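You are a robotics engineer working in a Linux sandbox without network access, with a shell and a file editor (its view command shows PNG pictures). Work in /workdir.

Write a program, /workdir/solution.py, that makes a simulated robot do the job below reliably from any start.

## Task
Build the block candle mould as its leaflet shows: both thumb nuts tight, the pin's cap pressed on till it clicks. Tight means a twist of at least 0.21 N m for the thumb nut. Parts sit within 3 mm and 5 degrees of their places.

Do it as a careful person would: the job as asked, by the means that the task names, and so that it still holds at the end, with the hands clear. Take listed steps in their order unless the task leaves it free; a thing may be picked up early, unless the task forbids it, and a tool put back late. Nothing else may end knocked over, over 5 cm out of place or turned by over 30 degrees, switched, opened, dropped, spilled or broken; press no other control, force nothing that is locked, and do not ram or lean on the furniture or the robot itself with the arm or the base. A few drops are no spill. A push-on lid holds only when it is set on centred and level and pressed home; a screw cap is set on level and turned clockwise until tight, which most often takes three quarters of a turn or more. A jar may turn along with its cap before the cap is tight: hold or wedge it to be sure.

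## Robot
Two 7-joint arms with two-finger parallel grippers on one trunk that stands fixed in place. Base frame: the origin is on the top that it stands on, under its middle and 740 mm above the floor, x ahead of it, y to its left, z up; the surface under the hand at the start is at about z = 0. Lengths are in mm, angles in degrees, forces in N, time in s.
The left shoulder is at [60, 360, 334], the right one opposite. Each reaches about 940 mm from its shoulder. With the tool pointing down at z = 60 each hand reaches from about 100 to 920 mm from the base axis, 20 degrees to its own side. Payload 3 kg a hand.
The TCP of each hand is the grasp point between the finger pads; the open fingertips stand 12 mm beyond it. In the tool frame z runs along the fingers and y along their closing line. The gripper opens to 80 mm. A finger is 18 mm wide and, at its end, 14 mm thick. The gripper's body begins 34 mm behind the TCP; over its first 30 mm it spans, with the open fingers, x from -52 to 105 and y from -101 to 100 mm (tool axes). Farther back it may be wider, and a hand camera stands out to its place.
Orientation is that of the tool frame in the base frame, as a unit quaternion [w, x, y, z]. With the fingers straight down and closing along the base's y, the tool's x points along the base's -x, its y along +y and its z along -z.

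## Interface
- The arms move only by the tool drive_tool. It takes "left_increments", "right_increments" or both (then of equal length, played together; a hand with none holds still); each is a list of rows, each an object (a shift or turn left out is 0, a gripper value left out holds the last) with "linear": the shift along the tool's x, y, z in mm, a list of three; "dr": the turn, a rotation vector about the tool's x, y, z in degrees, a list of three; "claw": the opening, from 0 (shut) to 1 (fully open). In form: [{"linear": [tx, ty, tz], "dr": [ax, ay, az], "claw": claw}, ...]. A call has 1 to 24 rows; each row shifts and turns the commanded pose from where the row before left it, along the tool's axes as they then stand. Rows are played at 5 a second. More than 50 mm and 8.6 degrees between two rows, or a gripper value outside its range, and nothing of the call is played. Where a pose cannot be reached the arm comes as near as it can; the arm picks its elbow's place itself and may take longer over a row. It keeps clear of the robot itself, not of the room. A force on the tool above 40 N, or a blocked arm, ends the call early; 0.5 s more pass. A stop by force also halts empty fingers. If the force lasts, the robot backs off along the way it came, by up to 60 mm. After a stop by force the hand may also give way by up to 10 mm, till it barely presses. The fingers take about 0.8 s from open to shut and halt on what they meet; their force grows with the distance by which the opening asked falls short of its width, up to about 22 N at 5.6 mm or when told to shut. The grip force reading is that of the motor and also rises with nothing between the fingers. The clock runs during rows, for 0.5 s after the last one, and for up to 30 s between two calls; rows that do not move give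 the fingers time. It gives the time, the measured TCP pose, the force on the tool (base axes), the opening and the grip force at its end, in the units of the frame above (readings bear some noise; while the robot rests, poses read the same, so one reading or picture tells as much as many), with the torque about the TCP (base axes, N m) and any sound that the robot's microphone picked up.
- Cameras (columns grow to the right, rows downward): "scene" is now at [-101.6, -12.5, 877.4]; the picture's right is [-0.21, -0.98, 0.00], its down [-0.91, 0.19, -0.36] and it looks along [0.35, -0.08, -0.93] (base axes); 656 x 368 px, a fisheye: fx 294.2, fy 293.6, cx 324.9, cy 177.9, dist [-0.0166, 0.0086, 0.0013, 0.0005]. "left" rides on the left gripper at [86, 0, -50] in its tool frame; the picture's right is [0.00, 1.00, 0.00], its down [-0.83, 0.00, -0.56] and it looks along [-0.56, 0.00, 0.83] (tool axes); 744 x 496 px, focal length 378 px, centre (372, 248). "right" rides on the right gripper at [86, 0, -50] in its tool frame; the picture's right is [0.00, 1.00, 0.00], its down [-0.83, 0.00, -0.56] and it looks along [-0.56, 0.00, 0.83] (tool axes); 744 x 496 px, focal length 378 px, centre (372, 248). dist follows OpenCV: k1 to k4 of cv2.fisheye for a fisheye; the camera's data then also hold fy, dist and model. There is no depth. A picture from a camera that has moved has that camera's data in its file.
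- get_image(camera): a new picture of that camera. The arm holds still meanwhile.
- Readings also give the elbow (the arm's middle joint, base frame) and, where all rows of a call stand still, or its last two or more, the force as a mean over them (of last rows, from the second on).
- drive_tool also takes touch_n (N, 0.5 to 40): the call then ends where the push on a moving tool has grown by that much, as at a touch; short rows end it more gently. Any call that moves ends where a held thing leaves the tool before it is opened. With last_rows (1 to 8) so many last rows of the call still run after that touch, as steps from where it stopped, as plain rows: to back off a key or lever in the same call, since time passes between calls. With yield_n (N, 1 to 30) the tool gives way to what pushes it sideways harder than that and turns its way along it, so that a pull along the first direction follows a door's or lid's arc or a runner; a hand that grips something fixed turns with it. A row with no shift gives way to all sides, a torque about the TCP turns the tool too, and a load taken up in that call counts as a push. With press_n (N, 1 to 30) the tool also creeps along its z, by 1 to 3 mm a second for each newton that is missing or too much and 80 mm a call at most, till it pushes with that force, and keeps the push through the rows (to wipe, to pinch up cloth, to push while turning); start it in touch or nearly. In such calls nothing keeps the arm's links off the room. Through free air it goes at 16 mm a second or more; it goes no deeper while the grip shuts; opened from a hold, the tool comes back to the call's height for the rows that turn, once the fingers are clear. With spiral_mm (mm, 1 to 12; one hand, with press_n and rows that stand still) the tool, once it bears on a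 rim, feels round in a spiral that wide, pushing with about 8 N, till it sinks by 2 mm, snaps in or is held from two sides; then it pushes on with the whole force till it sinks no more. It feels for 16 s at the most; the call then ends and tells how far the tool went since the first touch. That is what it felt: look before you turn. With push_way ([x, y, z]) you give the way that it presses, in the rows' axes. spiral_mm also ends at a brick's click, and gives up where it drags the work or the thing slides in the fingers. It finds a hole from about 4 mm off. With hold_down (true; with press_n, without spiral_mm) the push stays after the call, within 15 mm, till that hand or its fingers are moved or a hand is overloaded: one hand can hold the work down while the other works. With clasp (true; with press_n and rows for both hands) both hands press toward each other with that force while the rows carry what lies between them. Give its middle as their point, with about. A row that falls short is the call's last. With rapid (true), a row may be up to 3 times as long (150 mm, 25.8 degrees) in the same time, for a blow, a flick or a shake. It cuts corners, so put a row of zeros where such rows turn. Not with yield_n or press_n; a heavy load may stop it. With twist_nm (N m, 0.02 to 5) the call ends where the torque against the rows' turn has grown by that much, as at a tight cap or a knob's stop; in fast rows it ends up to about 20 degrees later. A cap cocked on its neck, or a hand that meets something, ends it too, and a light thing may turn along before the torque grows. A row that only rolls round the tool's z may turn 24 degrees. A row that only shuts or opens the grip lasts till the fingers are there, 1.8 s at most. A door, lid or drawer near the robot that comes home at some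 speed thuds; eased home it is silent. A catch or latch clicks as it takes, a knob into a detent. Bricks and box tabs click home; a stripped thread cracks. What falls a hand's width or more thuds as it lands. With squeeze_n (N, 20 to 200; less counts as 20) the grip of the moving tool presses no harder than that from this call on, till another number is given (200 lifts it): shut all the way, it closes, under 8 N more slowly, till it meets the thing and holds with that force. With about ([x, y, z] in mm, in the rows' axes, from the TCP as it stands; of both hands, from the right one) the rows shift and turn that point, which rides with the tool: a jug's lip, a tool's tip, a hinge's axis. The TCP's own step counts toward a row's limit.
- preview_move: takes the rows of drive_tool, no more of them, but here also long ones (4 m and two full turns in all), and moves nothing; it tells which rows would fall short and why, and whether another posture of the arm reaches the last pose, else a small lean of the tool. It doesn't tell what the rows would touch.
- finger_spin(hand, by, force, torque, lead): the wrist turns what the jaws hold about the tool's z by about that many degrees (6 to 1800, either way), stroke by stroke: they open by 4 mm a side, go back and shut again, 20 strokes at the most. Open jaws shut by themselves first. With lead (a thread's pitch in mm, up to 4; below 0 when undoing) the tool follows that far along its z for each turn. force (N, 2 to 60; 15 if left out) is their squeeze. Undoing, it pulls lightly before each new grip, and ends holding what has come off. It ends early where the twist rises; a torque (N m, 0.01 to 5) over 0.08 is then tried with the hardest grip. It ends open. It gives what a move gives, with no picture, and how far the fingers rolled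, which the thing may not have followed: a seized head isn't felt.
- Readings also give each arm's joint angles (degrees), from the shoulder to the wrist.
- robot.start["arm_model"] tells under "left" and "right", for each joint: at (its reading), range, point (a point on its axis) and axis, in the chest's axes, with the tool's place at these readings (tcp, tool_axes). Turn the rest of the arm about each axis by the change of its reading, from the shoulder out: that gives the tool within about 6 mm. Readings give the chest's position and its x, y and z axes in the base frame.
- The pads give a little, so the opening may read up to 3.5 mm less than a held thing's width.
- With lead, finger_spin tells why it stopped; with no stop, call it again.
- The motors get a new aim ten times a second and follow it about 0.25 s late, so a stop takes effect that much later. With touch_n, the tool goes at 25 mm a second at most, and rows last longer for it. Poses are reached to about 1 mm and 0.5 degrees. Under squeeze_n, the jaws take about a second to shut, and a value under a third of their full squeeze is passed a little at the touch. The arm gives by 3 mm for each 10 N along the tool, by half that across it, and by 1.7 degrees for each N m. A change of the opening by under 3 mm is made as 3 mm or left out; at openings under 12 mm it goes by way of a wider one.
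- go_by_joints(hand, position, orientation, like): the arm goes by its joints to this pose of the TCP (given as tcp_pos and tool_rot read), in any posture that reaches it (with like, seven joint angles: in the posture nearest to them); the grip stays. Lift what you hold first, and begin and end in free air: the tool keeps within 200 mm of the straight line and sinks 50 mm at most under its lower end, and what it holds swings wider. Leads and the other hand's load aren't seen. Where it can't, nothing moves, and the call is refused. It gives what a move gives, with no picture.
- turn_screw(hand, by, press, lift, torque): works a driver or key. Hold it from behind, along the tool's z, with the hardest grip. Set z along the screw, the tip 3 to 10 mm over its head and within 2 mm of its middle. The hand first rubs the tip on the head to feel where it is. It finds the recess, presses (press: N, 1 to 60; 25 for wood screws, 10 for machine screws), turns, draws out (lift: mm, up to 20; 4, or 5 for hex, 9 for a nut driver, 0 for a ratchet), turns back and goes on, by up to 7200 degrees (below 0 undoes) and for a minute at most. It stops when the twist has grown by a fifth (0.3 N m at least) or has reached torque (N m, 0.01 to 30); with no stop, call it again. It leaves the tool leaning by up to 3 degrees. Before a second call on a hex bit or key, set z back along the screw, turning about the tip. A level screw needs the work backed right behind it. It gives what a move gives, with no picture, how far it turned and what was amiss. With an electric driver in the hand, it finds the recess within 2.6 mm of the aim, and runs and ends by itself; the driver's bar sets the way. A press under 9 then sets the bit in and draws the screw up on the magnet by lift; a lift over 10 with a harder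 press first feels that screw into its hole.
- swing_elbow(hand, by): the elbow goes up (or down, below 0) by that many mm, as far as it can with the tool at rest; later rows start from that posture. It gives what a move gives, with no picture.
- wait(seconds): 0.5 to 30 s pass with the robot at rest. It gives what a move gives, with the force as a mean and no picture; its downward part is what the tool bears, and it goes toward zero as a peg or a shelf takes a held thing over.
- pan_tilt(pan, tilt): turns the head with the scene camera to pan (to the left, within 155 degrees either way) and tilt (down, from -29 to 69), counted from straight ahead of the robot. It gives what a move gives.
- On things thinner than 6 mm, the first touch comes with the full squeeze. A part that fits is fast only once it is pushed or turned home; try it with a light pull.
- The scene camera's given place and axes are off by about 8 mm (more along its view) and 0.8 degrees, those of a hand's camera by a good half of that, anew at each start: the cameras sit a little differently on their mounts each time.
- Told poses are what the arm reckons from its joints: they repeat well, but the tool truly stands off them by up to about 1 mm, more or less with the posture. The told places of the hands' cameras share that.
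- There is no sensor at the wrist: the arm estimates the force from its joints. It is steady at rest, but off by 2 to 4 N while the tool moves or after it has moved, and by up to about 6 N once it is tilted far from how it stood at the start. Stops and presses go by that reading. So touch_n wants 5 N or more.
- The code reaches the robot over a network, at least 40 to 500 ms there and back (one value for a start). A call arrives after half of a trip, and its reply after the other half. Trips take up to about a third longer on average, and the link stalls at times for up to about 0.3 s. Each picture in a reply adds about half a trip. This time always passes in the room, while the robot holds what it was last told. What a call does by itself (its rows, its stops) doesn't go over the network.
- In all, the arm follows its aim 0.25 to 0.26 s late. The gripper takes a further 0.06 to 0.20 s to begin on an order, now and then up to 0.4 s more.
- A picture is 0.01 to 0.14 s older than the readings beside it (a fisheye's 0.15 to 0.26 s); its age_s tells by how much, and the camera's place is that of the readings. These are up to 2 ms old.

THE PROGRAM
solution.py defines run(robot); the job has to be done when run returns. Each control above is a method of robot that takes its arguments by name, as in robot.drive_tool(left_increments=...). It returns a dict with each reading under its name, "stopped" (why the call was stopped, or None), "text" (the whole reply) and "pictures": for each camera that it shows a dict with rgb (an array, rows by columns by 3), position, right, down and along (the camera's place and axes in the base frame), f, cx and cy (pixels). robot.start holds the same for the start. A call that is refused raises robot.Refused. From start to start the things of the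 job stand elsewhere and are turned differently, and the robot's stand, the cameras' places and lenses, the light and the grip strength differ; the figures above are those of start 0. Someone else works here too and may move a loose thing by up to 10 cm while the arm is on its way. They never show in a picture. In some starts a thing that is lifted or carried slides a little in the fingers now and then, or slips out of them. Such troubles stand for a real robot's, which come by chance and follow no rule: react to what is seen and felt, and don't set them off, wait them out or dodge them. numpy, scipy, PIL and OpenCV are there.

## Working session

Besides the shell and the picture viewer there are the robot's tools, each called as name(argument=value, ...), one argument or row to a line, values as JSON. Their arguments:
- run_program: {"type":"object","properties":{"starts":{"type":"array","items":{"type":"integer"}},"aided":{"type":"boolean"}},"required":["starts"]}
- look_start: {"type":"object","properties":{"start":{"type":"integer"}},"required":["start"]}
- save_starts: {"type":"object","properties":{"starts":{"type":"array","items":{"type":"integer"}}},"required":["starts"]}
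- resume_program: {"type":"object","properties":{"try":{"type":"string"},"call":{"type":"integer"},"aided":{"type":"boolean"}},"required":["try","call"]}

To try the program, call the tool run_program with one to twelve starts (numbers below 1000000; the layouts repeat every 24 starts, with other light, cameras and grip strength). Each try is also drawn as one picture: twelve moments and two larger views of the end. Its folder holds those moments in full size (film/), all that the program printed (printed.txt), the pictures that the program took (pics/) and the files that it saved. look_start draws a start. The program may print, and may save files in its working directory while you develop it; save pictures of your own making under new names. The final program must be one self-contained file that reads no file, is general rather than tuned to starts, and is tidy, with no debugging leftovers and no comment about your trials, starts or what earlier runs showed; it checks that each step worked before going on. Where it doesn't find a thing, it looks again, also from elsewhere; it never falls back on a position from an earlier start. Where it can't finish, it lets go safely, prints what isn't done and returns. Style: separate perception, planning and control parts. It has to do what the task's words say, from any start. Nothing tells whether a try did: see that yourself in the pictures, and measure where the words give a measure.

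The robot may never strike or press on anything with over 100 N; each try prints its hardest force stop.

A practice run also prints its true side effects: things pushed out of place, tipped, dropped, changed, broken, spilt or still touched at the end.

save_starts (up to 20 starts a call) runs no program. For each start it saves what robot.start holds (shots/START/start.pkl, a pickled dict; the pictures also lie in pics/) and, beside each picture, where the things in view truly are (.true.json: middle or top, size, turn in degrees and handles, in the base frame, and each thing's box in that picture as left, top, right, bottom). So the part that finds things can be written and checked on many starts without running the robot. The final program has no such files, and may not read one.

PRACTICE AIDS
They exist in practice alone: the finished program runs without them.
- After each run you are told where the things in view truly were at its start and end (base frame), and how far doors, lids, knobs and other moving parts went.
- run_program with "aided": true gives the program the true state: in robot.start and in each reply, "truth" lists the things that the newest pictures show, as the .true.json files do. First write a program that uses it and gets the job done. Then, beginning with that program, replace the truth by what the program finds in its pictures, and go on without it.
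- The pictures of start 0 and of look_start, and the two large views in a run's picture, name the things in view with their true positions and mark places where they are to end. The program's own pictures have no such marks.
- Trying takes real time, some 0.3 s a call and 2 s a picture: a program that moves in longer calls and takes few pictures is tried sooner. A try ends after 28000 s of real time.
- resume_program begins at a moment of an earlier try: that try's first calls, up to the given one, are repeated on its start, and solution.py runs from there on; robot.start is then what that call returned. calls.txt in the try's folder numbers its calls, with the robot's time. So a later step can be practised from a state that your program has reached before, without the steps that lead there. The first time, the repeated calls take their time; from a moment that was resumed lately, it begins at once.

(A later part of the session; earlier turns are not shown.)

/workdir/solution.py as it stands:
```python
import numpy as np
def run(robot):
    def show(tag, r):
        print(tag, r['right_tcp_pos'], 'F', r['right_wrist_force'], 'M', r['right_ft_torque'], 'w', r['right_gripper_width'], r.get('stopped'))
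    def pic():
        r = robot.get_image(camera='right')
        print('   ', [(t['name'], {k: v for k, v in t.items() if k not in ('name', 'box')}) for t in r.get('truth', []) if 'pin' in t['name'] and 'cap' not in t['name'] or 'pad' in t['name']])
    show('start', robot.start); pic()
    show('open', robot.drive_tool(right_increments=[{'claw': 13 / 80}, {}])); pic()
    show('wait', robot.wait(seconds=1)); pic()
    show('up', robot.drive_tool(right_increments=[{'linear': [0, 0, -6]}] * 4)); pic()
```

```bash
cd /workdir && wc -l src/* && cp tmp/solution_043.py solution.py
```

```text
   169 src/10_geometry.py
   376 src/20_kit.py
   453 src/30_perception.py
   132 src/40_arm_model.py
   473 src/50_planner.py
   282 src/60_control.py
   254 src/70_lookout.py
   380 src/80_job.py
  2519 total
```

```bash
cd /workdir && cat src/80_job*
```

```text
# ================================================================================================
# The job
# ================================================================================================

TIGHT = 0.21  # N m
PATIENCE = 9.0  # the effort after which a step is given up; each try counts 0.3, and its trouble more
GRIP_PUSH = 23.0  # the hardest push on the cap through the grip; the fingers slip on it beyond that


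class Builder:
    """Goes through the leaflet's steps, checks each, and tries again where one did not work."""

    def __init__(self, robot, start):
        self.link, self.scene, self.arms = Link(robot), Scene(), {}
        for side in ARM_COSTS:
            model = ArmModel(start['arm_model'][side], np.array(start['chest position']))
            told_mount = inverse(tool_pose(start, side)) @ camera_pose(start['pictures'][side])
            self.arms[side] = Arm(self.link, side, model, told_mount)
        self.planner = Planner(self.scene, {side: arm.model for side, arm in self.arms.items()})
        self.pilot = Pilot(self.arms, self.planner)
        self.lookout = Lookout(self.scene, self.planner, self.pilot)
        self.seats, self.roomier, self.effort, self.upset = [], [], Counter(), False

    @property
    def grip(self):
        return next((arm.grip for arm in self.arms.values() if arm.grip), None)

    def build(self):
        if not self.seats:
            self.pilot.begin()
            self.lookout.survey()
            self.seats = leaflet_steps(*self.scene.all_of(BASE))
            checkpoint(self, 'survey')
        self.roomier = self.planner.elbow_room(self.seats[0].on)
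        for chore in (self.make_room, self.clear_the_way) * (not self.seats[0].part):
            with contextlib.suppress(GivenUp):
                while not self.attempt(chore):
                    pass
        while due := [seat for seat in self.seats if not seat.done and not self.can_wait(seat)]:
            self.attempt(self.advance, due[0])
            checkpoint(self, due[0])

    def can_wait(self, seat):
        """Whether a nut has been tried so often that the rest of the job is better done without it."""
        return seat.kind is NUT and self.effort[self.advance, seat] > PATIENCE

    def attempt(self, action, *arguments):
        """Makes one try at something, or else the look round that trouble has called for. Gives whether it is done.

        A way that the robot refused is just planned anew.
        """
        task = action, *arguments
        if self.effort[task] > PATIENCE:
            raise GivenUp('one step has failed too often')
        try:
            if self.upset:
                self.recover()
                return False
            self.effort[task] += 0.3
            action(*arguments)
            return True
        except Trouble as trouble:
            print(f'Trouble: {trouble}.')
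            if self.pilot.route:
                self.planner.refused += [self.pilot.route] * trouble.blame
            self.effort[task] += trouble.weight or 0.3 * self.upset
            self.upset |= not isinstance(trouble, Refusal)
            return False

    def recover(self):
        """Takes the hand clear, finds whatever has moved or fallen, and notes which seats have lost their parts."""
        self.withdraw()
        self.lookout.look_round(self.seats)
        for seat in self.seats:
            if seat.part and seat.misfit(seat.part) > 2:
                print(f'The {seat.kind.name} is no longer in its place.')
                seat.part, seat.fast = None, False
        self.upset = False

    def withdraw(self):
        for arm in self.arms.values():
            if arm.has_lost_part:
                thing, arm.grip = arm.grip.thing, None
                print(f'The {thing.kind.name} is no longer in the fingers.')
                thing.put(upright(*arm.tool[:2, 3]))
                thing.astray = True
                self.scene.things.append(thing)
        self.pilot.leave()

    def wind_up(self):
        """Sets down what is still in a hand, parks the arms, and tells what isn't done."""
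        for step in (self.withdraw, self.put_away, self.withdraw, self.pilot.park):
            try:
                step()
            except Trouble as trouble:
                print(f'Trouble: {trouble}.')
        undone = [f'the {seat.kind.name} is not {"fast" if seat.part else "in its place"}'
                  for seat in self.seats if not seat.done] if self.seats else ['nothing is built']
        print(f'Not done: {", ".join(undone)}.' if undone else 'The mould is built.')

    def clear_the_way(self):
        """Moves the small parts that the mould would shut in, or that lie too near the robot for their last move."""
        for kind in (NUT, CAP):
            seats = [seat for seat in self.seats if seat.kind is kind]
            filled = self.seats[:self.seats.index(seats[0])]
            for thing in [self.grip.thing] if self.grip else self.scene.all_of(kind):
                if thing.kind is kind and (self.grip or not self.planner.direct(thing, seats, None, filled)):
                    move = self.planner.relay(thing, seats, self.grip, filled)
                    if move:
                        self.carry_out(move)

    def advance(self, seat):
        """Does the next thing toward having a part in a seat, and fast."""
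        if self.grip and (seat.part or self.grip.thing.kind is not seat.kind):
            self.put_away()
        elif seat.part:
            (self.tighten if seat.kind is NUT else self.push_home)(seat)
        elif not self.accept(seat):
            self.bring_nearer(seat)
            self.accept(seat)

    def spare(self, kind):
        return [thing for thing in self.scene.all_of(kind) if all(thing is not seat.part for seat in self.seats)]

    def accept(self, seat):
        """Counts a seat as filled if the pictures have shown a part well in it."""
        for thing in self.spare(seat.kind):
            if seat.misfit(thing) <= 1:
                seat.part, thing.place, thing.on = thing, inverse(seat.on.pose) @ thing.anchor, seat.on
        return seat.part is not None

    def bring_nearer(self, seat):
        """Moves a part to a seat or toward it: the one in the hand, else one that is out of place, else any."""
        spare = [self.grip.thing] if self.grip else self.spare(seat.kind)
        strays = [thing for thing in spare if thing.fallen or apart(thing.pose, seat.pose) < 30]
        for things in (strays, [thing for thing in spare if thing not in strays]):
            move = self.planner.move(things, [seat], self.grip)
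            if move:
                return self.carry_out(move)
            for thing in things:
                drag = None if self.grip or thing.on else self.planner.drag(thing)
                if drag:
                    self.effort[self.advance, seat] += 1
                    return self.drag_out(thing, *drag)
        raise NoWay(f'neither arm has a way to take the {seat.kind.name} to its place')

    def drag_out(self, thing, step, access):
        """Slides a part that no hand can take into the open, and looks where it has got to."""
        log('DRAG', thing.kind.name, thing.middle.round(), step.round())
        arm, _, _ = self.reach(thing, access)
        thing.put(shift(*arm.drag(step)) @ thing.pose)
        thing.astray = True
        self.pilot.leave()
        self.lookout.hunt(thing, self.seats)

    def put_away(self):
        """Sets down the part in the hand, if there is one."""
        if self.grip:
            thing, planner = self.grip.thing, self.planner
            move = (planner.direct(thing, planner.free_spots(thing), self.grip)
                    or planner.direct(thing, planner.bare_spots(thing), self.grip)
                    or planner.tip_over(thing, self.grip))
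            if move is None:
                raise NoWay(f'there is no place to set the {thing.kind.name} down')
            self.carry_out(move)

    def carry_out(self, move):
        log('MOVE', move.thing.kind.name, move.bring.side, 'at', move.hold.pose[:3, 3], 'lean', round(tilt_of(move.hold.pose @ FINGERS_DOWN)),
            'drop', move.drop, 'cost', round(move.cost, 1), 'to', move.seat.pose[:3, 3], move.seat.on and move.seat.on.kind.name)
        arm = self.ready(move.bring.side)
        if not arm.grip:
            self.fetch(arm, move)
            if arm.grip.hold is not move.hold:
                return self.carry_out(self.planner.move([move.thing], [move.seat], arm.grip) or move)
        self.pilot.enter(move.bring)
        if move.seat.on:
            self.fit_in(arm, move)
        else:
            self.set_down(arm, move)
        self.let_go(arm, move)

    def ready(self, side):
        """An arm, with its camera calibrated on the nearer of the large things."""
        arm = self.arms[side]
        if not arm.calibrated:
            large = self.scene.all_of(BASE) + self.scene.all_of(RACK)
            self.lookout.calibrate(arm, min(large, key=lambda thing: apart(thing.pose, shift(*arm.model.shoulder))))
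        return arm

    def come_down(self, arm, route, thing):
        """Takes the open hand down a route to a thing, and follows the thing in pictures on the way."""
        planned, views = inverse(thing.pose), []
        for pose in (route.above, route.lifted, route.work):
            views.append(arm.look())
            self.lookout.confirm(views, thing)
            aim = shift(*(thing.pose @ planned @ pose)[:3, 3] - pose[:3, 3]) @ pose
            if thing.kind.period:
                aim = turned_like(aim, yaw_of(thing.pose @ planned))
            if pose is route.work:
                arm.glide(aim, pace=4, touch_n=9)
            else:
                arm.glide(aim)
        return views

    def fetch(self, arm, move):
        thing = move.thing
        arm.open(opening_for(move.hold, True))
        self.pilot.enter(move.fetch)
        self.come_down(arm, move.fetch, thing)
        arm.shut()
        log('  gripped', arm.opening)
        if abs(arm.opening - move.hold.width + 1.3) > 2.8:
            width = arm.opening
            arm.open(opening_for(move.hold, True))
            raise Trouble(f'the fingers closed to {width:.0f} mm on the {thing.kind.name}')
        arm.grip = Grip(arm.side, thing, move.hold, inverse(arm.tool) @ thing.pose, arm.opening)
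        self.scene.things.remove(thing)
        self.pilot.leave()
        arm.look()

    def hover(self, arm, move):
        """Brings a part over its seat by sight. Gives the tool's pose with the part in the seat."""
        seat, route, views, aside = move.seat, move.bring, [arm.look()], []
        marks = [seat.on, *(guide.part for guide in seat.guides)]

        def home():
            pose = arm.grip.pose
            if not seat.kind.period:
                pose = pose @ turn(z=yaw_of(inverse(route.work @ pose) @ seat.pose @ move.twin))
            return seat.mouth @ move.twin @ inverse(pose)

        self.lookout.confirm(views, *marks)
        if marks[-1].kind is PIN:  # the part hides the pin's tip, so the hand looks past it from both sides
            arm.glide(route.above)
            for step in (28, -28):
                arm.drive([*between(arm.tool, route.above @ shift(y=step), 10), route.above @ shift(y=step)])
                aside.append(arm.look())
        for height in (None, seat.depth + 15, seat.depth + 6):
            arm.glide(route.above if height is None else shift(z=height) @ home(), pace=12 if height is None else 6)
            views = [*views[-2:], arm.look()]
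            self.lookout.confirm([*aside, *views], *marks)
        return home()

    def fit_in(self, arm, move):
        """Leads a part into its seat, feeling for the way in if it is held up, and down to its place."""
        seat, home, clicks = move.seat, self.hover(arm, move), self.link.clicks
        corners, level = seat.kind.shape.corners, home[2, 3]
        foot = carry(arm.grip.pose @ inverse(move.twin), corners[corners[:, 2] < 4.5] * bool(seat.kind.period))
        arm.glide(shift(z=seat.depth + 1.5) @ home, pace=2)
        arm.approach(shift(z=seat.depth + 1.5) @ home, foot)
        self.probe(arm, level + max(seat.depth - 4.5, -0.5), 3.5 if seat.kind is CAP else 2.5)
        if seat.kind is BAR:  # it has taken the pin's tip, and now goes over the studs
            over_studs = seat.pose @ inverse(seat.mouth) @ home
            arm.drive(between(arm.tool, shift(z=arm.tool[2, 3] - level) @ over_studs, 1))
            self.probe(arm, level + seat.depth - 10.5, 2.5)
        for force in (7, 12):
            arm.sink(level + (move.drop or -3), 3 if move.drop > 5 else 1.5, touch_n=force)
            left = arm.tool[2, 3] - level - move.drop
            log('  down', round(left, 1))
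            if left <= (3.5 if seat.kind is CAP else 2):
                break
        else:
            raise Trouble(f'the {seat.kind.name} stopped {left:.0f} mm above its place')
        if seat.kind is CAP:
            if self.link.clicks == clicks:
                arm.press(level - 2.5, GRIP_PUSH)
            seat.fast = self.link.clicks > clicks

    @staticmethod
    def probe(arm, height, reach):
        """Takes a part through the mouth of its seat, and feels round for it if the part is held up."""
        short = arm.sink(height)
        log('  probe short', round(short, 1))
        if short > 1.8:
            before = arm.tool  # dev
            arm.feel(reach, 8)
            log('  SPIRAL', as_step(inverse(before) @ arm.tool))
            if arm.tool[2, 3] - height > 2.5:
                raise Trouble(f'the {arm.grip.thing.kind.name} is held up at the mouth of its place')

    def set_down(self, arm, move):
        route = move.bring
        arm.glide(route.above)
        arm.glide(route.lifted)
        arm.sink(route.work[2, 3] - 1, 3, touch_n=7)

    def let_go(self, arm, move):
        thing, seat = move.thing, move.seat
        arm.open(opening_for(move.hold, False))
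        arm.grip = None
        thing.put(seat.mouth, seat.on)
        self.scene.things.append(thing)
        if seat.tilt is not None:  # it comes to rest by itself
            thing.astray = True
            self.pilot.leave()
            return self.lookout.hunt(thing, self.seats)
        self.look_back(arm, thing)
        log('  sits', as_step(inverse(seat.pose) @ thing.pose))

    def look_back(self, arm, thing):
        """Takes the hand away, and checks from two heights how a thing was left."""
        try:
            self.pilot.leave('above')
            views = [arm.look()]
            self.pilot.leave()
            self.lookout.confirm([arm.look(), *views], thing)
        except Trouble:
            thing.astray = True
            raise

    def reach(self, part, access):
        """Takes a hand to a part that stays on its ground. Gives the arm, its opening and its latest pictures."""
        if access is None:
            raise NoWay(f'neither arm has room to work on the {part.kind.name}')
        hold, route = access
        log('ACCESS', route.side, round(tilt_of(hold.pose @ FINGERS_DOWN)), round(route.cost, 1))
        arm, opening = self.ready(route.side), opening_for(hold, False) if hold.width else 0
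        arm.open(opening)
        self.pilot.enter(route)
        return arm, opening, self.come_down(arm, route, part.on or part)

    def make_room(self):
        """Slides the empty base a little way out, where it stands too near the robot to be built on."""
        base = self.seats[0].on
        for step in (place - base.pose[:3, 3] * [1, 1, 0] for place in self.roomier):
            if np.linalg.norm(step) < 9:
                return
            access = self.planner.access(base, base.pose, BASE.holds, along(step))
            if access:
                return self.slide(base, step, access)

    def slide(self, base, step, access):
        arm, opening, _ = self.reach(base, access)
        arm.shut()
        log('  gripped', arm.opening, step)
        goal = shift(*step) @ base.pose
        base.put(shift(*arm.haul(step)) @ base.pose)
        arm.open(opening)
        self.look_back(arm, base)
        if apart(base.pose, goal) >= 9:
            raise Trouble('the base did not slide all the way')

    def tighten(self, seat):
        """Screws down a nut that sits on its stud, and checks its twist and its height."""
        access = self.planner.access(seat.part, shift(z=-THREAD) @ seat.pose, NUT.holds,
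                                     lambda work: stroke_poses(seat.pose, work)[1:])
        arm, opening, views = self.reach(seat.part, access)
        gap = self.lookout.gauge(views, seat.part, shift(z=-THREAD) @ seat.pose, THREAD)
        felt = Wrench(arm, seat.pose, opening).tighten(gap, TIGHT + 0.04)
        self.pilot.leave('above')
        gap = self.lookout.gauge([arm.look()], seat.part, shift(z=-THREAD) @ seat.pose, THREAD)
        self.pilot.leave()
        if gap > 2 or not felt:
            raise Trouble(f'a nut stands {gap:.1f} mm over the bar and {"took" if felt else "did not take"} its twist')
        seat.fast = True

    def push_home(self, seat):
        """Presses with the shut fingers on a cap that sits on the pin, till it clicks."""
        clicks = self.link.clicks
        arm, _, _ = self.reach(seat.part, self.planner.access(seat.part, seat.part.pose, CAP_PUSHES))
        level = arm.tool[2, 3] - 4
        arm.sink(level - 1)
        arm.press(level - 4, 36)
        self.pilot.leave()
        seat.fast = self.link.clicks > clicks
        if not seat.fast:
            raise Trouble('the cap did not click')


def run(robot):
    builder = Builder(robot, robot.start)
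    try:
        builder.build()
    except (Impasse, Trouble) as reason:
        print(f'Giving up: {reason}.')
    except (ArithmeticError, LookupError, ValueError) as error:
        print(f'Giving up: a reckoning failed with {error!r}.')
    builder.wind_up()
```

```bash
cd /workdir && cat src/30_perception*
```

```text
# ================================================================================================
# Perception
# ================================================================================================

# Spans of hue (degrees), saturation, and brightness as a share of the picture's median.
PAINTS = {
    'metal': ((0, 360), (0, 0.3), (0.25, 9)), 'paper': ((0, 360), (0, 0.35), (0.5, 9)),
    'black': ((0, 360), (0, 0.45), (0, 0.7)), 'wood': ((18, 48), (0.2, 0.75), (0.3, 9)),
    'pink': ((305, 368), (0.12, 0.6), (0.5, 9)), 'red': ((345, 378), (0.4, 1), (0.3, 9)),
    'brass': ((25, 62), (0.5, 1), (0.3, 9)), 'teal': ((140, 215), (0.12, 1), (0.15, 9)),
    'amber': ((20, 55), (0.2, 0.9), (0.25, 9)),
}
LYING = (4, 4, 0.7, 0.3, 0.3, 4)  # how far a first guess at a thing on the table may be off
UNSEEN = 0.35  # what an edge counts for where a picture can't show it


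@dataclass
class Sighting:
    pose: np.ndarray
    support: float  # the share of the edge points in view that lie on an edge of the picture
    points: int
    on: object = None  # the thing in whose seat or slot it is seen


def best_of(sightings):
    return max(sightings, key=lambda seen: seen.support, default=Sighting(shift(), 0.0, 0))


class View:
    """One picture of a hand camera, with the pose of the tool and the camera's place on it."""

    def __init__(self, picture, tool, mount, opening):
        self.rgb = picture['rgb'].astype(np.float32)
        self.focal, self.centre = float(picture['f']), np.array([picture['cx'], picture['cy']]) - 0.5
        self.tool, self.mount, self.opening = tool, mount, opening
        self.in_front = [(tool, hand_solids(opening)[:6])]
        self._maps = {}

    def past(self, pose, solids):
        """The same picture, blind also where it shows a part in the hand."""
        view = copy.copy(self)
        view.in_front, view._maps = [*self.in_front, (pose, solids)], {}
        return view

    @property
    def camera(self):
        return self.tool @ self.mount

    @property
    def eye(self):
        return self.camera[:3, 3]

    def pixels(self, points):
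        local = (points - self.eye) @ self.camera[:3, :3]
        return local[..., :2] / np.maximum(local[..., 2:], 1e-3) * self.focal + self.centre

    def cells(self, points):
        """Rows and columns of points; those outside the picture fall on its border."""
        at = np.clip(self.pixels(points) + 0.5, 0, np.array(self.rgb.shape[1::-1]) - 1).astype(int)
        return at[..., 1], at[..., 0]

    def sample(self, image, points, shifts, ways=None):
        """An image's values at some points, with a row for each shift that moves them.

        With ways at the points, the image has a layer for each eighth of a half turn.
        """
        axes, (height, width) = self.camera[:3, :3].T, image.shape[-2:]
        x, y, depth = np.float32(axes @ (points - self.eye).T)[:, None] + np.float32(axes @ shifts.T)[:, :, None]
        depth = np.maximum(depth, 1e-3)
        x, y, (column, row) = x / depth, y / depth, (self.centre + 0.5).tolist()
        cells = (np.int32(np.clip(y * self.focal + row, 0, height - 1)) * width
                 + np.int32(np.clip(x * self.focal + column, 0, width - 1)))
        if ways is not None:
            across, down, away = np.float32(axes @ ways.T)
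            cells += (np.int32(cv2.phase(across - x * away, down - y * away) * (8 / np.pi) + 0.5) & 7) * height * width
        return image.take(cells)

    def _kept(self, key, make):
        if key not in self._maps:
            self._maps[key] = make()
        return self._maps[key]

    @property
    def blind(self):
        """The picture's border, and where it shows the fingers."""
        def make():
            mask = np.ones(self.rgb.shape[:2], np.uint8)
            mask[6:-6, 6:-6] = 0
            for pose, solids in self.in_front:
                for solid in solids:
                    skin = carry(pose, box_skin(solid, 20))
                    ahead = self.pixels(skin[(skin - self.eye) @ self.camera[:3, 2] > 10])
                    if len(ahead):
                        cv2.fillConvexPoly(mask, cv2.convexHull(ahead.round().astype(np.int32)), 1)
            return cv2.dilate(mask, np.ones((5, 5), np.uint8)) > 0
        return self._kept('blind', make)

    def painted(self, paint):
        """1 where the picture shows a paint, 0 where it doesn't, a half where it is blind or dazzled."""
        def make():
            hue, saturation, value = cv2.split(cv2.cvtColor(cv2.blur(self.rgb, (3, 3)), cv2.COLOR_RGB2HSV))
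            hues, *spans = PAINTS[paint]
            mask = (hue - hues[0]) % 360 <= hues[1] - hues[0]
            for levels, (low, high) in zip((saturation, value / np.median(value[~self.blind])), spans):
                mask &= (levels >= low) & (levels <= high)
            glare = (value > 235) & ~mask
            return np.where(self.blind | glare, 0.5, mask).astype(np.float32)
        return self._kept(paint, make)

    def edge_maps(self, spread):
        """For eight ways of an edge: how clear an edge of that way lies within so many pixels, up to 255."""
        def make():
            smooth = cv2.GaussianBlur(self.rgb, (0, 0), 0.8)
            gx, gy = (cv2.Sobel(smooth, -1, *order, scale=1 / 8) for order in ((1, 0), (0, 1)))
            rises = [np.linalg.norm(gy * np.float32(np.cos(way)) - gx * np.float32(np.sin(way)), axis=2)
                     for way in np.arange(8) * np.pi / 8]
            disc = cv2.getStructuringElement(cv2.MORPH_ELLIPSE, (2 * spread + 1,) * 2)
            maps = []
            for k in range(8):
                clear = np.clip((rises[k] - 1.5 * rises[k - 4] - 1) / 8, 0, 1)
                clear = cv2.blur(cv2.dilate(clear, disc), (spread | 1, spread | 1))
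                maps.append(np.uint8(255 * np.where(self.blind, UNSEEN, clear)))
            return np.array(maps)
        return self._kept(spread, make)

    def sees(self, points, blockers):
        """Which points are in the picture and behind none of the (pose, boxes) blockers."""
        seen, rays = ~self.blind[self.cells(points)], self.eye - points
        lengths = np.linalg.norm(rays, axis=1)
        for pose, solids in blockers:
            starts = pose[:3, :3].T @ (points - pose[:3, 3]).T
            paces = 1 / (pose[:3, :3].T @ rays.T / lengths + 1e-9)
            low, high = ((solids[:, side, :, None] + 0.3 - 0.6 * side - starts) * paces for side in (0, 1))
            enter, leave = np.minimum(low, high).max(axis=1), np.maximum(low, high).min(axis=1)
            seen &= ~((leave > 1.5) & (enter < np.minimum(leave, lengths))).any(axis=0)
        return seen

    def edge_offsets(self, at, across, reach):
        """How far across, in pixels, the picture's edge lies from each point, and if there is one."""
        steps = np.arange(-reach - 1, reach + 1.01, 0.5)
        beside = np.array([-1, 0, 1])[:, None] * (across[:, None, None, ::-1] * [1, -1])
        grid = at[:, None, None] + steps[:, None, None] * across[:, None, None] + beside
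        samples = cv2.remap(self.rgb, grid.reshape(len(at), -1, 2).astype(np.float32), None, cv2.INTER_CUBIC)
        profile = samples.reshape(len(at), len(steps), 3, 3).mean(axis=2)
        rise = np.linalg.norm(profile[:, 2:] - profile[:, :-2], axis=2)
        before, here, after, steps = rise[:, :-2], rise[:, 1:-1], rise[:, 2:], steps[2:-2]
        merit = here * (here >= before) * (here >= after) * np.exp(-0.5 * (steps / reach) ** 2)
        best = np.arange(len(at)), merit.argmax(axis=1)
        bend = np.minimum(before - 2 * here + after, -1e-6)[best]
        return steps[best[1]] + np.clip(0.25 * (before - after)[best] / bend, -0.25, 0.25), merit[best] > 6

    def outline(self, shape, pose, blockers):
        """The edge points of a shape that this picture should show, and the edges' ways."""
        points, ways = shape.seen_from(carry(inverse(pose), self.eye))
        seen = self.sees(carry(pose, points), [*blockers, (pose, shape.solids)])
        return points[seen], ways[seen]


def fit(views, shape, start, pivot, slack, blockers=(), reaches=(4, 3, 2, 1.5, 1.5)):
    """Draws a pose onto the pictures' edges. Slack is how far it may be off, in the pivot's axes."""
    def placed(step):
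        return pivot @ nudge(step) @ inverse(pivot) @ start

    step, stiffness = np.zeros(6), 1 / np.square(slack)
    for reach in reaches:
        pose, rows = placed(step), [np.zeros((0, 8))]
        for view in views:
            points, ways = view.outline(shape, pose, blockers)
            if len(points):
                at = view.pixels(carry(pose, points))
                across = unit(view.pixels(carry(pose, points + 0.1 * ways)) - at)[:, ::-1] * [1, -1]
                slopes = [((view.pixels(carry(placed(step + small), points)) - at) * across).sum(axis=1)
                          for small in np.eye(6) * 0.01]
                rows.append(np.c_[np.transpose(slopes) / 0.01, np.transpose(view.edge_offsets(at, across, reach))])
        rows = np.concatenate(rows)
        slopes, offsets, found, change = rows[:, :6], rows[:, 6], rows[:, 7] > 0, np.zeros(6)
        for _ in range(5):
            weights = found / (1 + ((offsets - slopes @ change) / max(0.35, reach / 4)) ** 2)
            change = np.linalg.solve(slopes.T * weights @ slopes + np.diag(stiffness),
                                     slopes.T * weights @ offsets - stiffness * step)
        step = step + change
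    on_edge = found & (np.abs(offsets - slopes @ change) < 0.8)
    return Sighting(placed(step), on_edge.sum() / max(len(rows), 1), len(rows))


class Template:
    """Some of the edge points that pictures should show of a shape at one pose, for trying poses like it."""

    def __init__(self, views, shape, pose, grain, blockers, count=80):
        self.parts = []
        for view in views:
            points, ways = view.outline(shape, pose, blockers)
            if len(points):
                share = len(points) / len(shape.seen_from(carry(inverse(pose), view.eye))[0]) / len(views)
                some = np.linspace(0, len(points) - 1, min(len(points), count)).astype(int)
                spread = int(np.clip(0.7 * grain * view.focal / np.linalg.norm(view.eye - pose[:3, 3]), 1, 6))
                self.parts.append((view, view.edge_maps(spread), points[some], ways[some], share))

    def merit(self, pose, shifts):
        """How well the points lie on the pictures' edges, for each shift that moves a pose."""
        merit = np.full(len(shifts), UNSEEN)
        for view, maps, points, ways, share in self.parts:
            clear = view.sample(maps, carry(pose, points), shifts, ways @ pose[:3, :3].T)
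            merit += share * (clear.sum(axis=1) / (255 * len(points)) - UNSEEN)
        return merit


def paint_merit(views, kind, pose, shifts=np.zeros((1, 3))):
    """The share of a thing's spots that show its paint, when it is moved by each of the shifts."""
    spots = carry(pose, kind.spots)
    return np.mean([view.sample(view.painted(kind.paint), spots, shifts).mean(axis=1) for view in views], axis=0)


def likely_poses(views, shape, trials, grain, blockers, span=50, count=80):
    """Trials are pairs of a pose and shifts for it. Gives the best of every patch and lie, best first.

    One template with a count of points serves for all the shifts within a span.
    """
    best = {}
    for pose, shifts in trials:
        groups = (shifts[:, :2] + span / 2) // span @ [1, 1000]
        for near in (shifts[groups == group] for group in np.unique(groups)):
            merit = Template(views, shape, shift(*near.mean(axis=0)) @ pose, grain, blockers, count).merit(pose, near)
            for k in np.argsort(-merit)[:6]:
                key = *((near[k, :2] + pose[:2, 3]) // 50), *np.round(1.4 * pose[:3, 2])
                if merit[k] > best.get(key, (-1,))[0]:
                    best[key] = merit[k], shift(*near[k]) @ pose
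    return [pose for _, pose in sorted(best.values(), key=lambda pair: -pair[0])]


def lattice(step, *halves):
    """Points a step apart in a box around the origin."""
    axes = [np.arange(-(half // step), half // step + 1) * step for half in halves]
    return np.stack(np.meshgrid(*axes, indexing='ij'), -1).reshape(-1, len(halves)).astype(float)


def track(views, shape, pose, slack, blockers, pivot=None):
    """Finds a shape about where it should be: tries poses within twice the slack, then fits the best."""
    pivot = pose if pivot is None else pivot
    corners = carry(inverse(pivot) @ pose, shape.corners)
    levers = np.radians([np.linalg.norm(np.delete(corners, axis, 1), axis=1).max() for axis in range(3)])
    spans = 2 * np.r_[slack[:3], levers * slack[3:]]
    grain = max(2.5 * np.linalg.norm(views[-1].eye - pose[:3, 3]) / views[-1].focal, spans.max() / 6.1)
    template = Template(views, shape, pose, grain, blockers)
    shifts, trials = lattice(grain, *spans[:3]) @ pivot[:3, :3].T, []
    for swing in lattice(grain, *spans[3:]):
        turned = pivot @ turn(*swing / levers) @ inverse(pivot) @ pose
        merit = template.merit(turned, shifts)
        merit -= 0.02 * (np.linalg.norm(shifts, axis=1) + np.linalg.norm(swing)) / spans.max()
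        trials.append((merit.max(), shift(*shifts[merit.argmax()]) @ turned))
    starts = [pose, *(start for _, start in sorted(trials, key=lambda trial: -trial[0])[:2])]
    return best_of(fit(views, shape, start, pivot, slack, blockers, (6, 4, 3, 2, 1.5, 1.5)) for start in starts)


def find_again(views, shape, pose, slack, wide_slack, blockers, pivot=None, margin=0.15):
    """Tracks a shape that should not have moved. Gives the sighting and whether it clearly did move."""
    steady = track(views, shape, pose, slack, blockers, pivot)
    if steady.support < 1 - margin:
        moved = track(views, shape, pose, wide_slack, blockers, pivot)
        if moved.support > steady.support + margin:
            return moved, True
    return steady, False


class Grip:
    """A part in a hand, and what the hand's pictures show of how it sits there."""
    FIRM, SLID = (0.2, 0.6, 0.2, 0.5, 0.1, 0.5), (2, 0.6, 4, 0.5, 4, 0.5)  # slacks in the tool's axes

    def __init__(self, side, thing, hold, pose, opening):
        self.side, self.thing, self.planned, self.opening = side, thing, hold, opening
        squared = as_step(pose @ hold.pose) * [1, 0, 1, 0, 1, 0]  # the pads centre the part and square it up
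        self.pose = self.anchor = nudge(squared) @ inverse(hold.pose)
        self.squash = np.diag([1, opening / hold.width if thing.kind is PAD else 1, 1, 1])

    @property
    def hold(self):
        if self.planned.rough or is_near(self.planned.pose, inverse(self.pose), 1.5, 1.5):
            return self.planned
        return Hold(inverse(self.pose), self.planned.width)

    def watch(self, view):
        """Fits the part to a picture of its hand. Gives the picture for looking past the part."""
        shape, frame = self.thing.kind.shape, view.tool @ self.squash
        seen, slid = find_again([view], shape, frame @ self.anchor, self.FIRM, self.SLID, (), view.tool, 0.08)
        if seen.support < 0.45:
            swung = best_of(track([view], shape, frame @ turn(y=pitch) @ self.anchor, self.SLID, (), view.tool)
                            for pitch in (-26, -13, 13, 26))
            if swung.support > seen.support + 0.25:
                seen, slid = swung, True
        if seen.support > 0.4:
            self.pose = inverse(frame) @ seen.pose
            self.pose[:3, :3] = Rotation.from_matrix(self.pose[:3, :3]).as_matrix()
            if slid:
                log('  SLID', as_step(self.pose @ inverse(self.anchor)))
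                self.anchor = self.pose
        return view.past(view.tool @ self.pose, shape.solids)


def true_mount(views, poses):
    """The camera's place on the tool that lets a thing's poses in several pictures agree best, and their scatter."""
    def misses(steps):
        mount, pose = views[0].mount @ nudge(steps[:6]), poses[0] @ nudge(steps[6:])
        return np.array([as_step(inverse(pose) @ view.tool @ mount @ inverse(view.camera) @ seen)
                         for view, seen in zip(views, poses)])

    def weighed(steps):
        return np.r_[(misses(steps) / [0.25, 0.25, 0.35, 0.15, 0.15, 0.05]).ravel(),
                     steps[:6] / [5, 5, 5, 0.35, 0.35, 0.35]]

    steps = least_squares(weighed, np.zeros(12), loss='soft_l1').x
    return views[0].mount @ nudge(steps[:6]), float(np.sqrt(np.mean(misses(steps)[:, :3] ** 2)))


def credit(views, kind, seen, share=0.0):
    """A sighting with its support lessened where the paint is wrong, or less than a share of the thing shows."""
    facing = sum(len(kind.shape.seen_from(carry(inverse(seen.pose), view.eye))[0]) for view in views)
    seen.support *= min(1, seen.points / max(30, share * facing)) * (1 + paint_merit(views, kind, seen.pose)[0]) / 2
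    return seen


def fullest(kind, sightings):
    """The best sighting or, where a thing shows alike either way up, the one there that explains most edges."""
    best = best_of(sightings)
    middle = Thing(kind, best.pose).middle
    rivals = [seen for seen in sightings if np.linalg.norm(Thing(kind, seen.pose).middle - middle) < 8]
    return max(rivals, key=lambda seen: seen.support * seen.points ** 0.15, default=best)


def attitudes(kind, yaw, step, spin_step):
    """Turns about its middle, some steps apart, that cover all the ways in which a thing can lie."""
    for tilt in np.linspace(0, kind.steepest, round(kind.steepest / step) + 1):
        sine = np.sin(np.radians(tilt))
        span = 360 if sine > 0.01 else kind.period
        spins = np.linspace(0, kind.period, max(1, round(kind.period * sine / spin_step)), endpoint=False)
        for swing in np.linspace(-span / 2, span / 2, max(1, round(span / step)), endpoint=False):
            for spin in spins:
                yield turn(z=yaw + swing) @ turn(x=tilt) @ turn(z=spin) @ shift(z=-kind.height / 2)


class Ground:
    """The heights of the known things around a point of the table."""
    GRAIN, CELLS, WINDOW = 2.0, 300, 175

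    def __init__(self, middle, supports):
        self.middle, heights = middle, np.zeros(self.CELLS ** 2, np.float32)
        self.corner = middle - self.GRAIN * self.CELLS / 2
        for pose, solids in supports:
            points = carry(pose, np.concatenate([box_skin(solid, 0.7 * self.GRAIN) for solid in solids]))
            points = points[np.abs(points - middle)[:, :2].max(axis=1) < self.GRAIN * (self.CELLS / 2 - 1)]
            np.maximum.at(heights, self._cells(points - self.corner), points[:, 2])
        self.heights = cv2.erode(heights.reshape(self.CELLS, -1), np.ones((3, 3)))

    def _cells(self, steps):
        return np.round(steps[:, :2] / self.GRAIN).astype(int) @ [self.CELLS, 1]

    def resting(self, shape, pose, shifts):
        """Level shifts, each raised till the shape just rests on the ground."""
        skin = carry(pose, shape.skin)
        skin = skin[np.argsort(skin[:, 2])]
        underside = skin[np.unique(skin[:, :2] // 6 @ [1, 1000], return_index=True)[1]]
        cells = self._cells(underside - self.corner)[:, None] + self._cells(shifts)
        rises = self.heights.take(cells, mode='clip') - np.float32(underside[:, 2:])
        return np.c_[shifts[:, :2], rises.max(axis=0)]

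    def find(self, views, kind, shape, yaw, blockers):
        """Sightings of a thing that lies anyhow on this ground, the likeliest first."""
        reach = np.hypot(kind.girth, kind.height / 2)
        grain = np.clip(reach / 8, 3, 6)
        step, spin_step = np.minimum(np.degrees(1.5 * grain / np.array([reach, kind.girth])), 30)
        window, column, trials = lattice(grain, self.WINDOW, self.WINDOW, 0), np.outer(np.arange(2, 150, 4), UP), []
        tint = np.mean([view.sample(view.painted(kind.paint), column + self.middle, window) for view in views], axis=0)
        window = window[cKDTree(window[tint.max(axis=1) > 0.45]).query(window)[0] < reach]
        for pose in (shift(*self.middle) @ pose for pose in attitudes(kind, yaw, step, spin_step)):
            shifts = self.resting(kind.shape, pose, window)
            trials.append((pose, shifts[paint_merit(views, kind, pose, shifts) >= 0.4]))
        trials = [(pose, lattice(grain / 2, *[grain / 2] * 3))
                  for pose in likely_poses(views, shape, trials, grain, (), 999, 36)[:120]]
        lean, spin = step / 2 if kind.steepest else 0.05, spin_step / 2 if kind.period else 0.01
        slack = np.array([*[grain / 2] * 3, lean, lean, spin])
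        for pose in likely_poses(views, shape, trials, 0.7 * grain, blockers)[:16]:
            seen = track(views, shape, pose, slack, blockers, pose @ shift(z=kind.height / 2))
            gap = abs(self.resting(kind.shape, seen.pose, np.zeros((1, 3)))[0, 2])
            seen.support *= 1 - np.clip(gap - 1, 0, 5) / 20
            yield seen


class Table:
    """Where pictures from above show the table top bare, and where something covers it."""
    GRAIN, CORNER, CELLS = 3.0, np.array([-90.0, -870.0]), (250, 460)

    def __init__(self, views):
        self.views = views
        grid = np.dstack([np.indices(self.CELLS).transpose(1, 2, 0) * self.GRAIN + self.CORNER,
                          np.zeros(self.CELLS)])
        before_robot = (np.abs(grid[..., :2] - [280, -80]) < [200, 380]).all(axis=2)
        bare = np.zeros(self.CELLS, np.uint8)
        for view in views:
            cells = view.cells(grid)
            tint = np.log(cv2.blur(view.rgb, (3, 3))[cells] + 1) @ [[-0.5, 0.5], [1, 0], [-0.5, -0.5]]
            seen = ~view.blind[cells]
            sample = tint[seen & before_robot]
            green, warm = np.median(sample[sample[:, 0] > np.percentile(sample[:, 0], 45)], axis=0)
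            bare |= seen & (np.abs(tint - [1.3 * green, warm]) < [0.78 * green, 0.07]).all(axis=2)
        _, labels, stats, _ = cv2.connectedComponentsWithStats(cv2.morphologyEx(bare, cv2.MORPH_OPEN, np.ones((3, 3))))
        bare = np.uint8((labels > 0) & (stats[labels, cv2.CC_STAT_AREA] > 1000))
        top = cv2.fillConvexPoly(np.zeros_like(bare), cv2.convexHull(cv2.findNonZero(bare)), 1)
        self.points, self.covered = grid[top > 0], grid[top > bare]
        self._room = cv2.distanceTransform(bare, cv2.DIST_L2, 5) * self.GRAIN

    def room(self, points):
        """How far the table is bare around each point."""
        cells = np.clip((points[..., :2] - self.CORNER) / self.GRAIN + 0.5, 0, np.subtract(self.CELLS, 1)).astype(int)
        return self._room[cells[..., 0], cells[..., 1]]

    def strangers(self, clutter):
        """Points on whatever covers the table ahead of the robot's feet, away from the known things."""
        points = self.covered[(np.abs(self.covered[:, 0] - 320) < 140)]
        return points[clutter.distance(points) > 40][::2] + [0, 0, 36]

    def find(self, kind, blockers, where=None, yaws=None):
        """Sightings of a kind that lies by itself on the table, best first."""
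        grain = self.GRAIN * (2 if np.ptp(kind.shape.corners, axis=0).max() > 150 else 1)
        small = kind.girth < 20  # such a thing may pass for bare table, whose colour it mirrors
        where, trials = (self.points if small else self.covered) if where is None else where, []
        where = where[((where[:, :2] - self.CORNER) % grain == 0).all(axis=1)]
        rest = shift(*-carry(kind.rest, kind.spots[0])[:2]) @ kind.rest
        step = np.degrees(1.5 * grain / np.linalg.norm(carry(rest, kind.shape.skin)[:, :2], axis=1).max())
        for yaw in np.arange(*(yaws or (0, kind.period or 1)), step):
            pose, shifts = turn(z=yaw) @ rest, where
            for spot in () if small else carry(pose, kind.spots):
                shifts = shifts[self.room(shifts + spot) <= 2 * self.GRAIN]
            shifts = shifts[self._apartness(kind, pose, shifts) >= 0.3]
            trials.append((pose, shifts[paint_merit(self.views, kind, pose, shifts) >= 0.45]))
        found = []
        for pose in likely_poses(self.views, kind.shape, trials, grain, blockers)[:8]:
            seen = credit(self.views, kind, fit(self.views, kind.shape, pose, shift(*pose[:3, 3]), LYING, blockers))
            alone = self._apartness(kind, seen.pose)[0]
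            seen.support *= min(1, 0.5 + alone) if kind.girth > 40 else min(1, 0.06 + alone) ** 2
            found.append(seen)
        return sorted(found, key=lambda seen: -seen.support)

    def _apartness(self, kind, pose, shifts=np.zeros((1, 3))):
        """The share of a band around a thing in which the table is bare."""
        corners = carry(pose, kind.shape.corners)[:, :2].astype(np.float32)
        middle, size, angle = cv2.minAreaRect(corners)
        band = cv2.boxPoints((middle, np.add(size, 18), angle))
        sides = np.roll(band, -1, axis=0) - band
        counts = np.round(16 * np.linalg.norm(sides, axis=1) / np.linalg.norm(sides, axis=1).sum())
        band = np.concatenate([corner + np.outer(np.arange(0.5, count) / count, side)
                               for corner, side, count in zip(band, sides, counts)])
        return (self.room(band + shifts[:, None, :2]) > 0).mean(axis=1)
```

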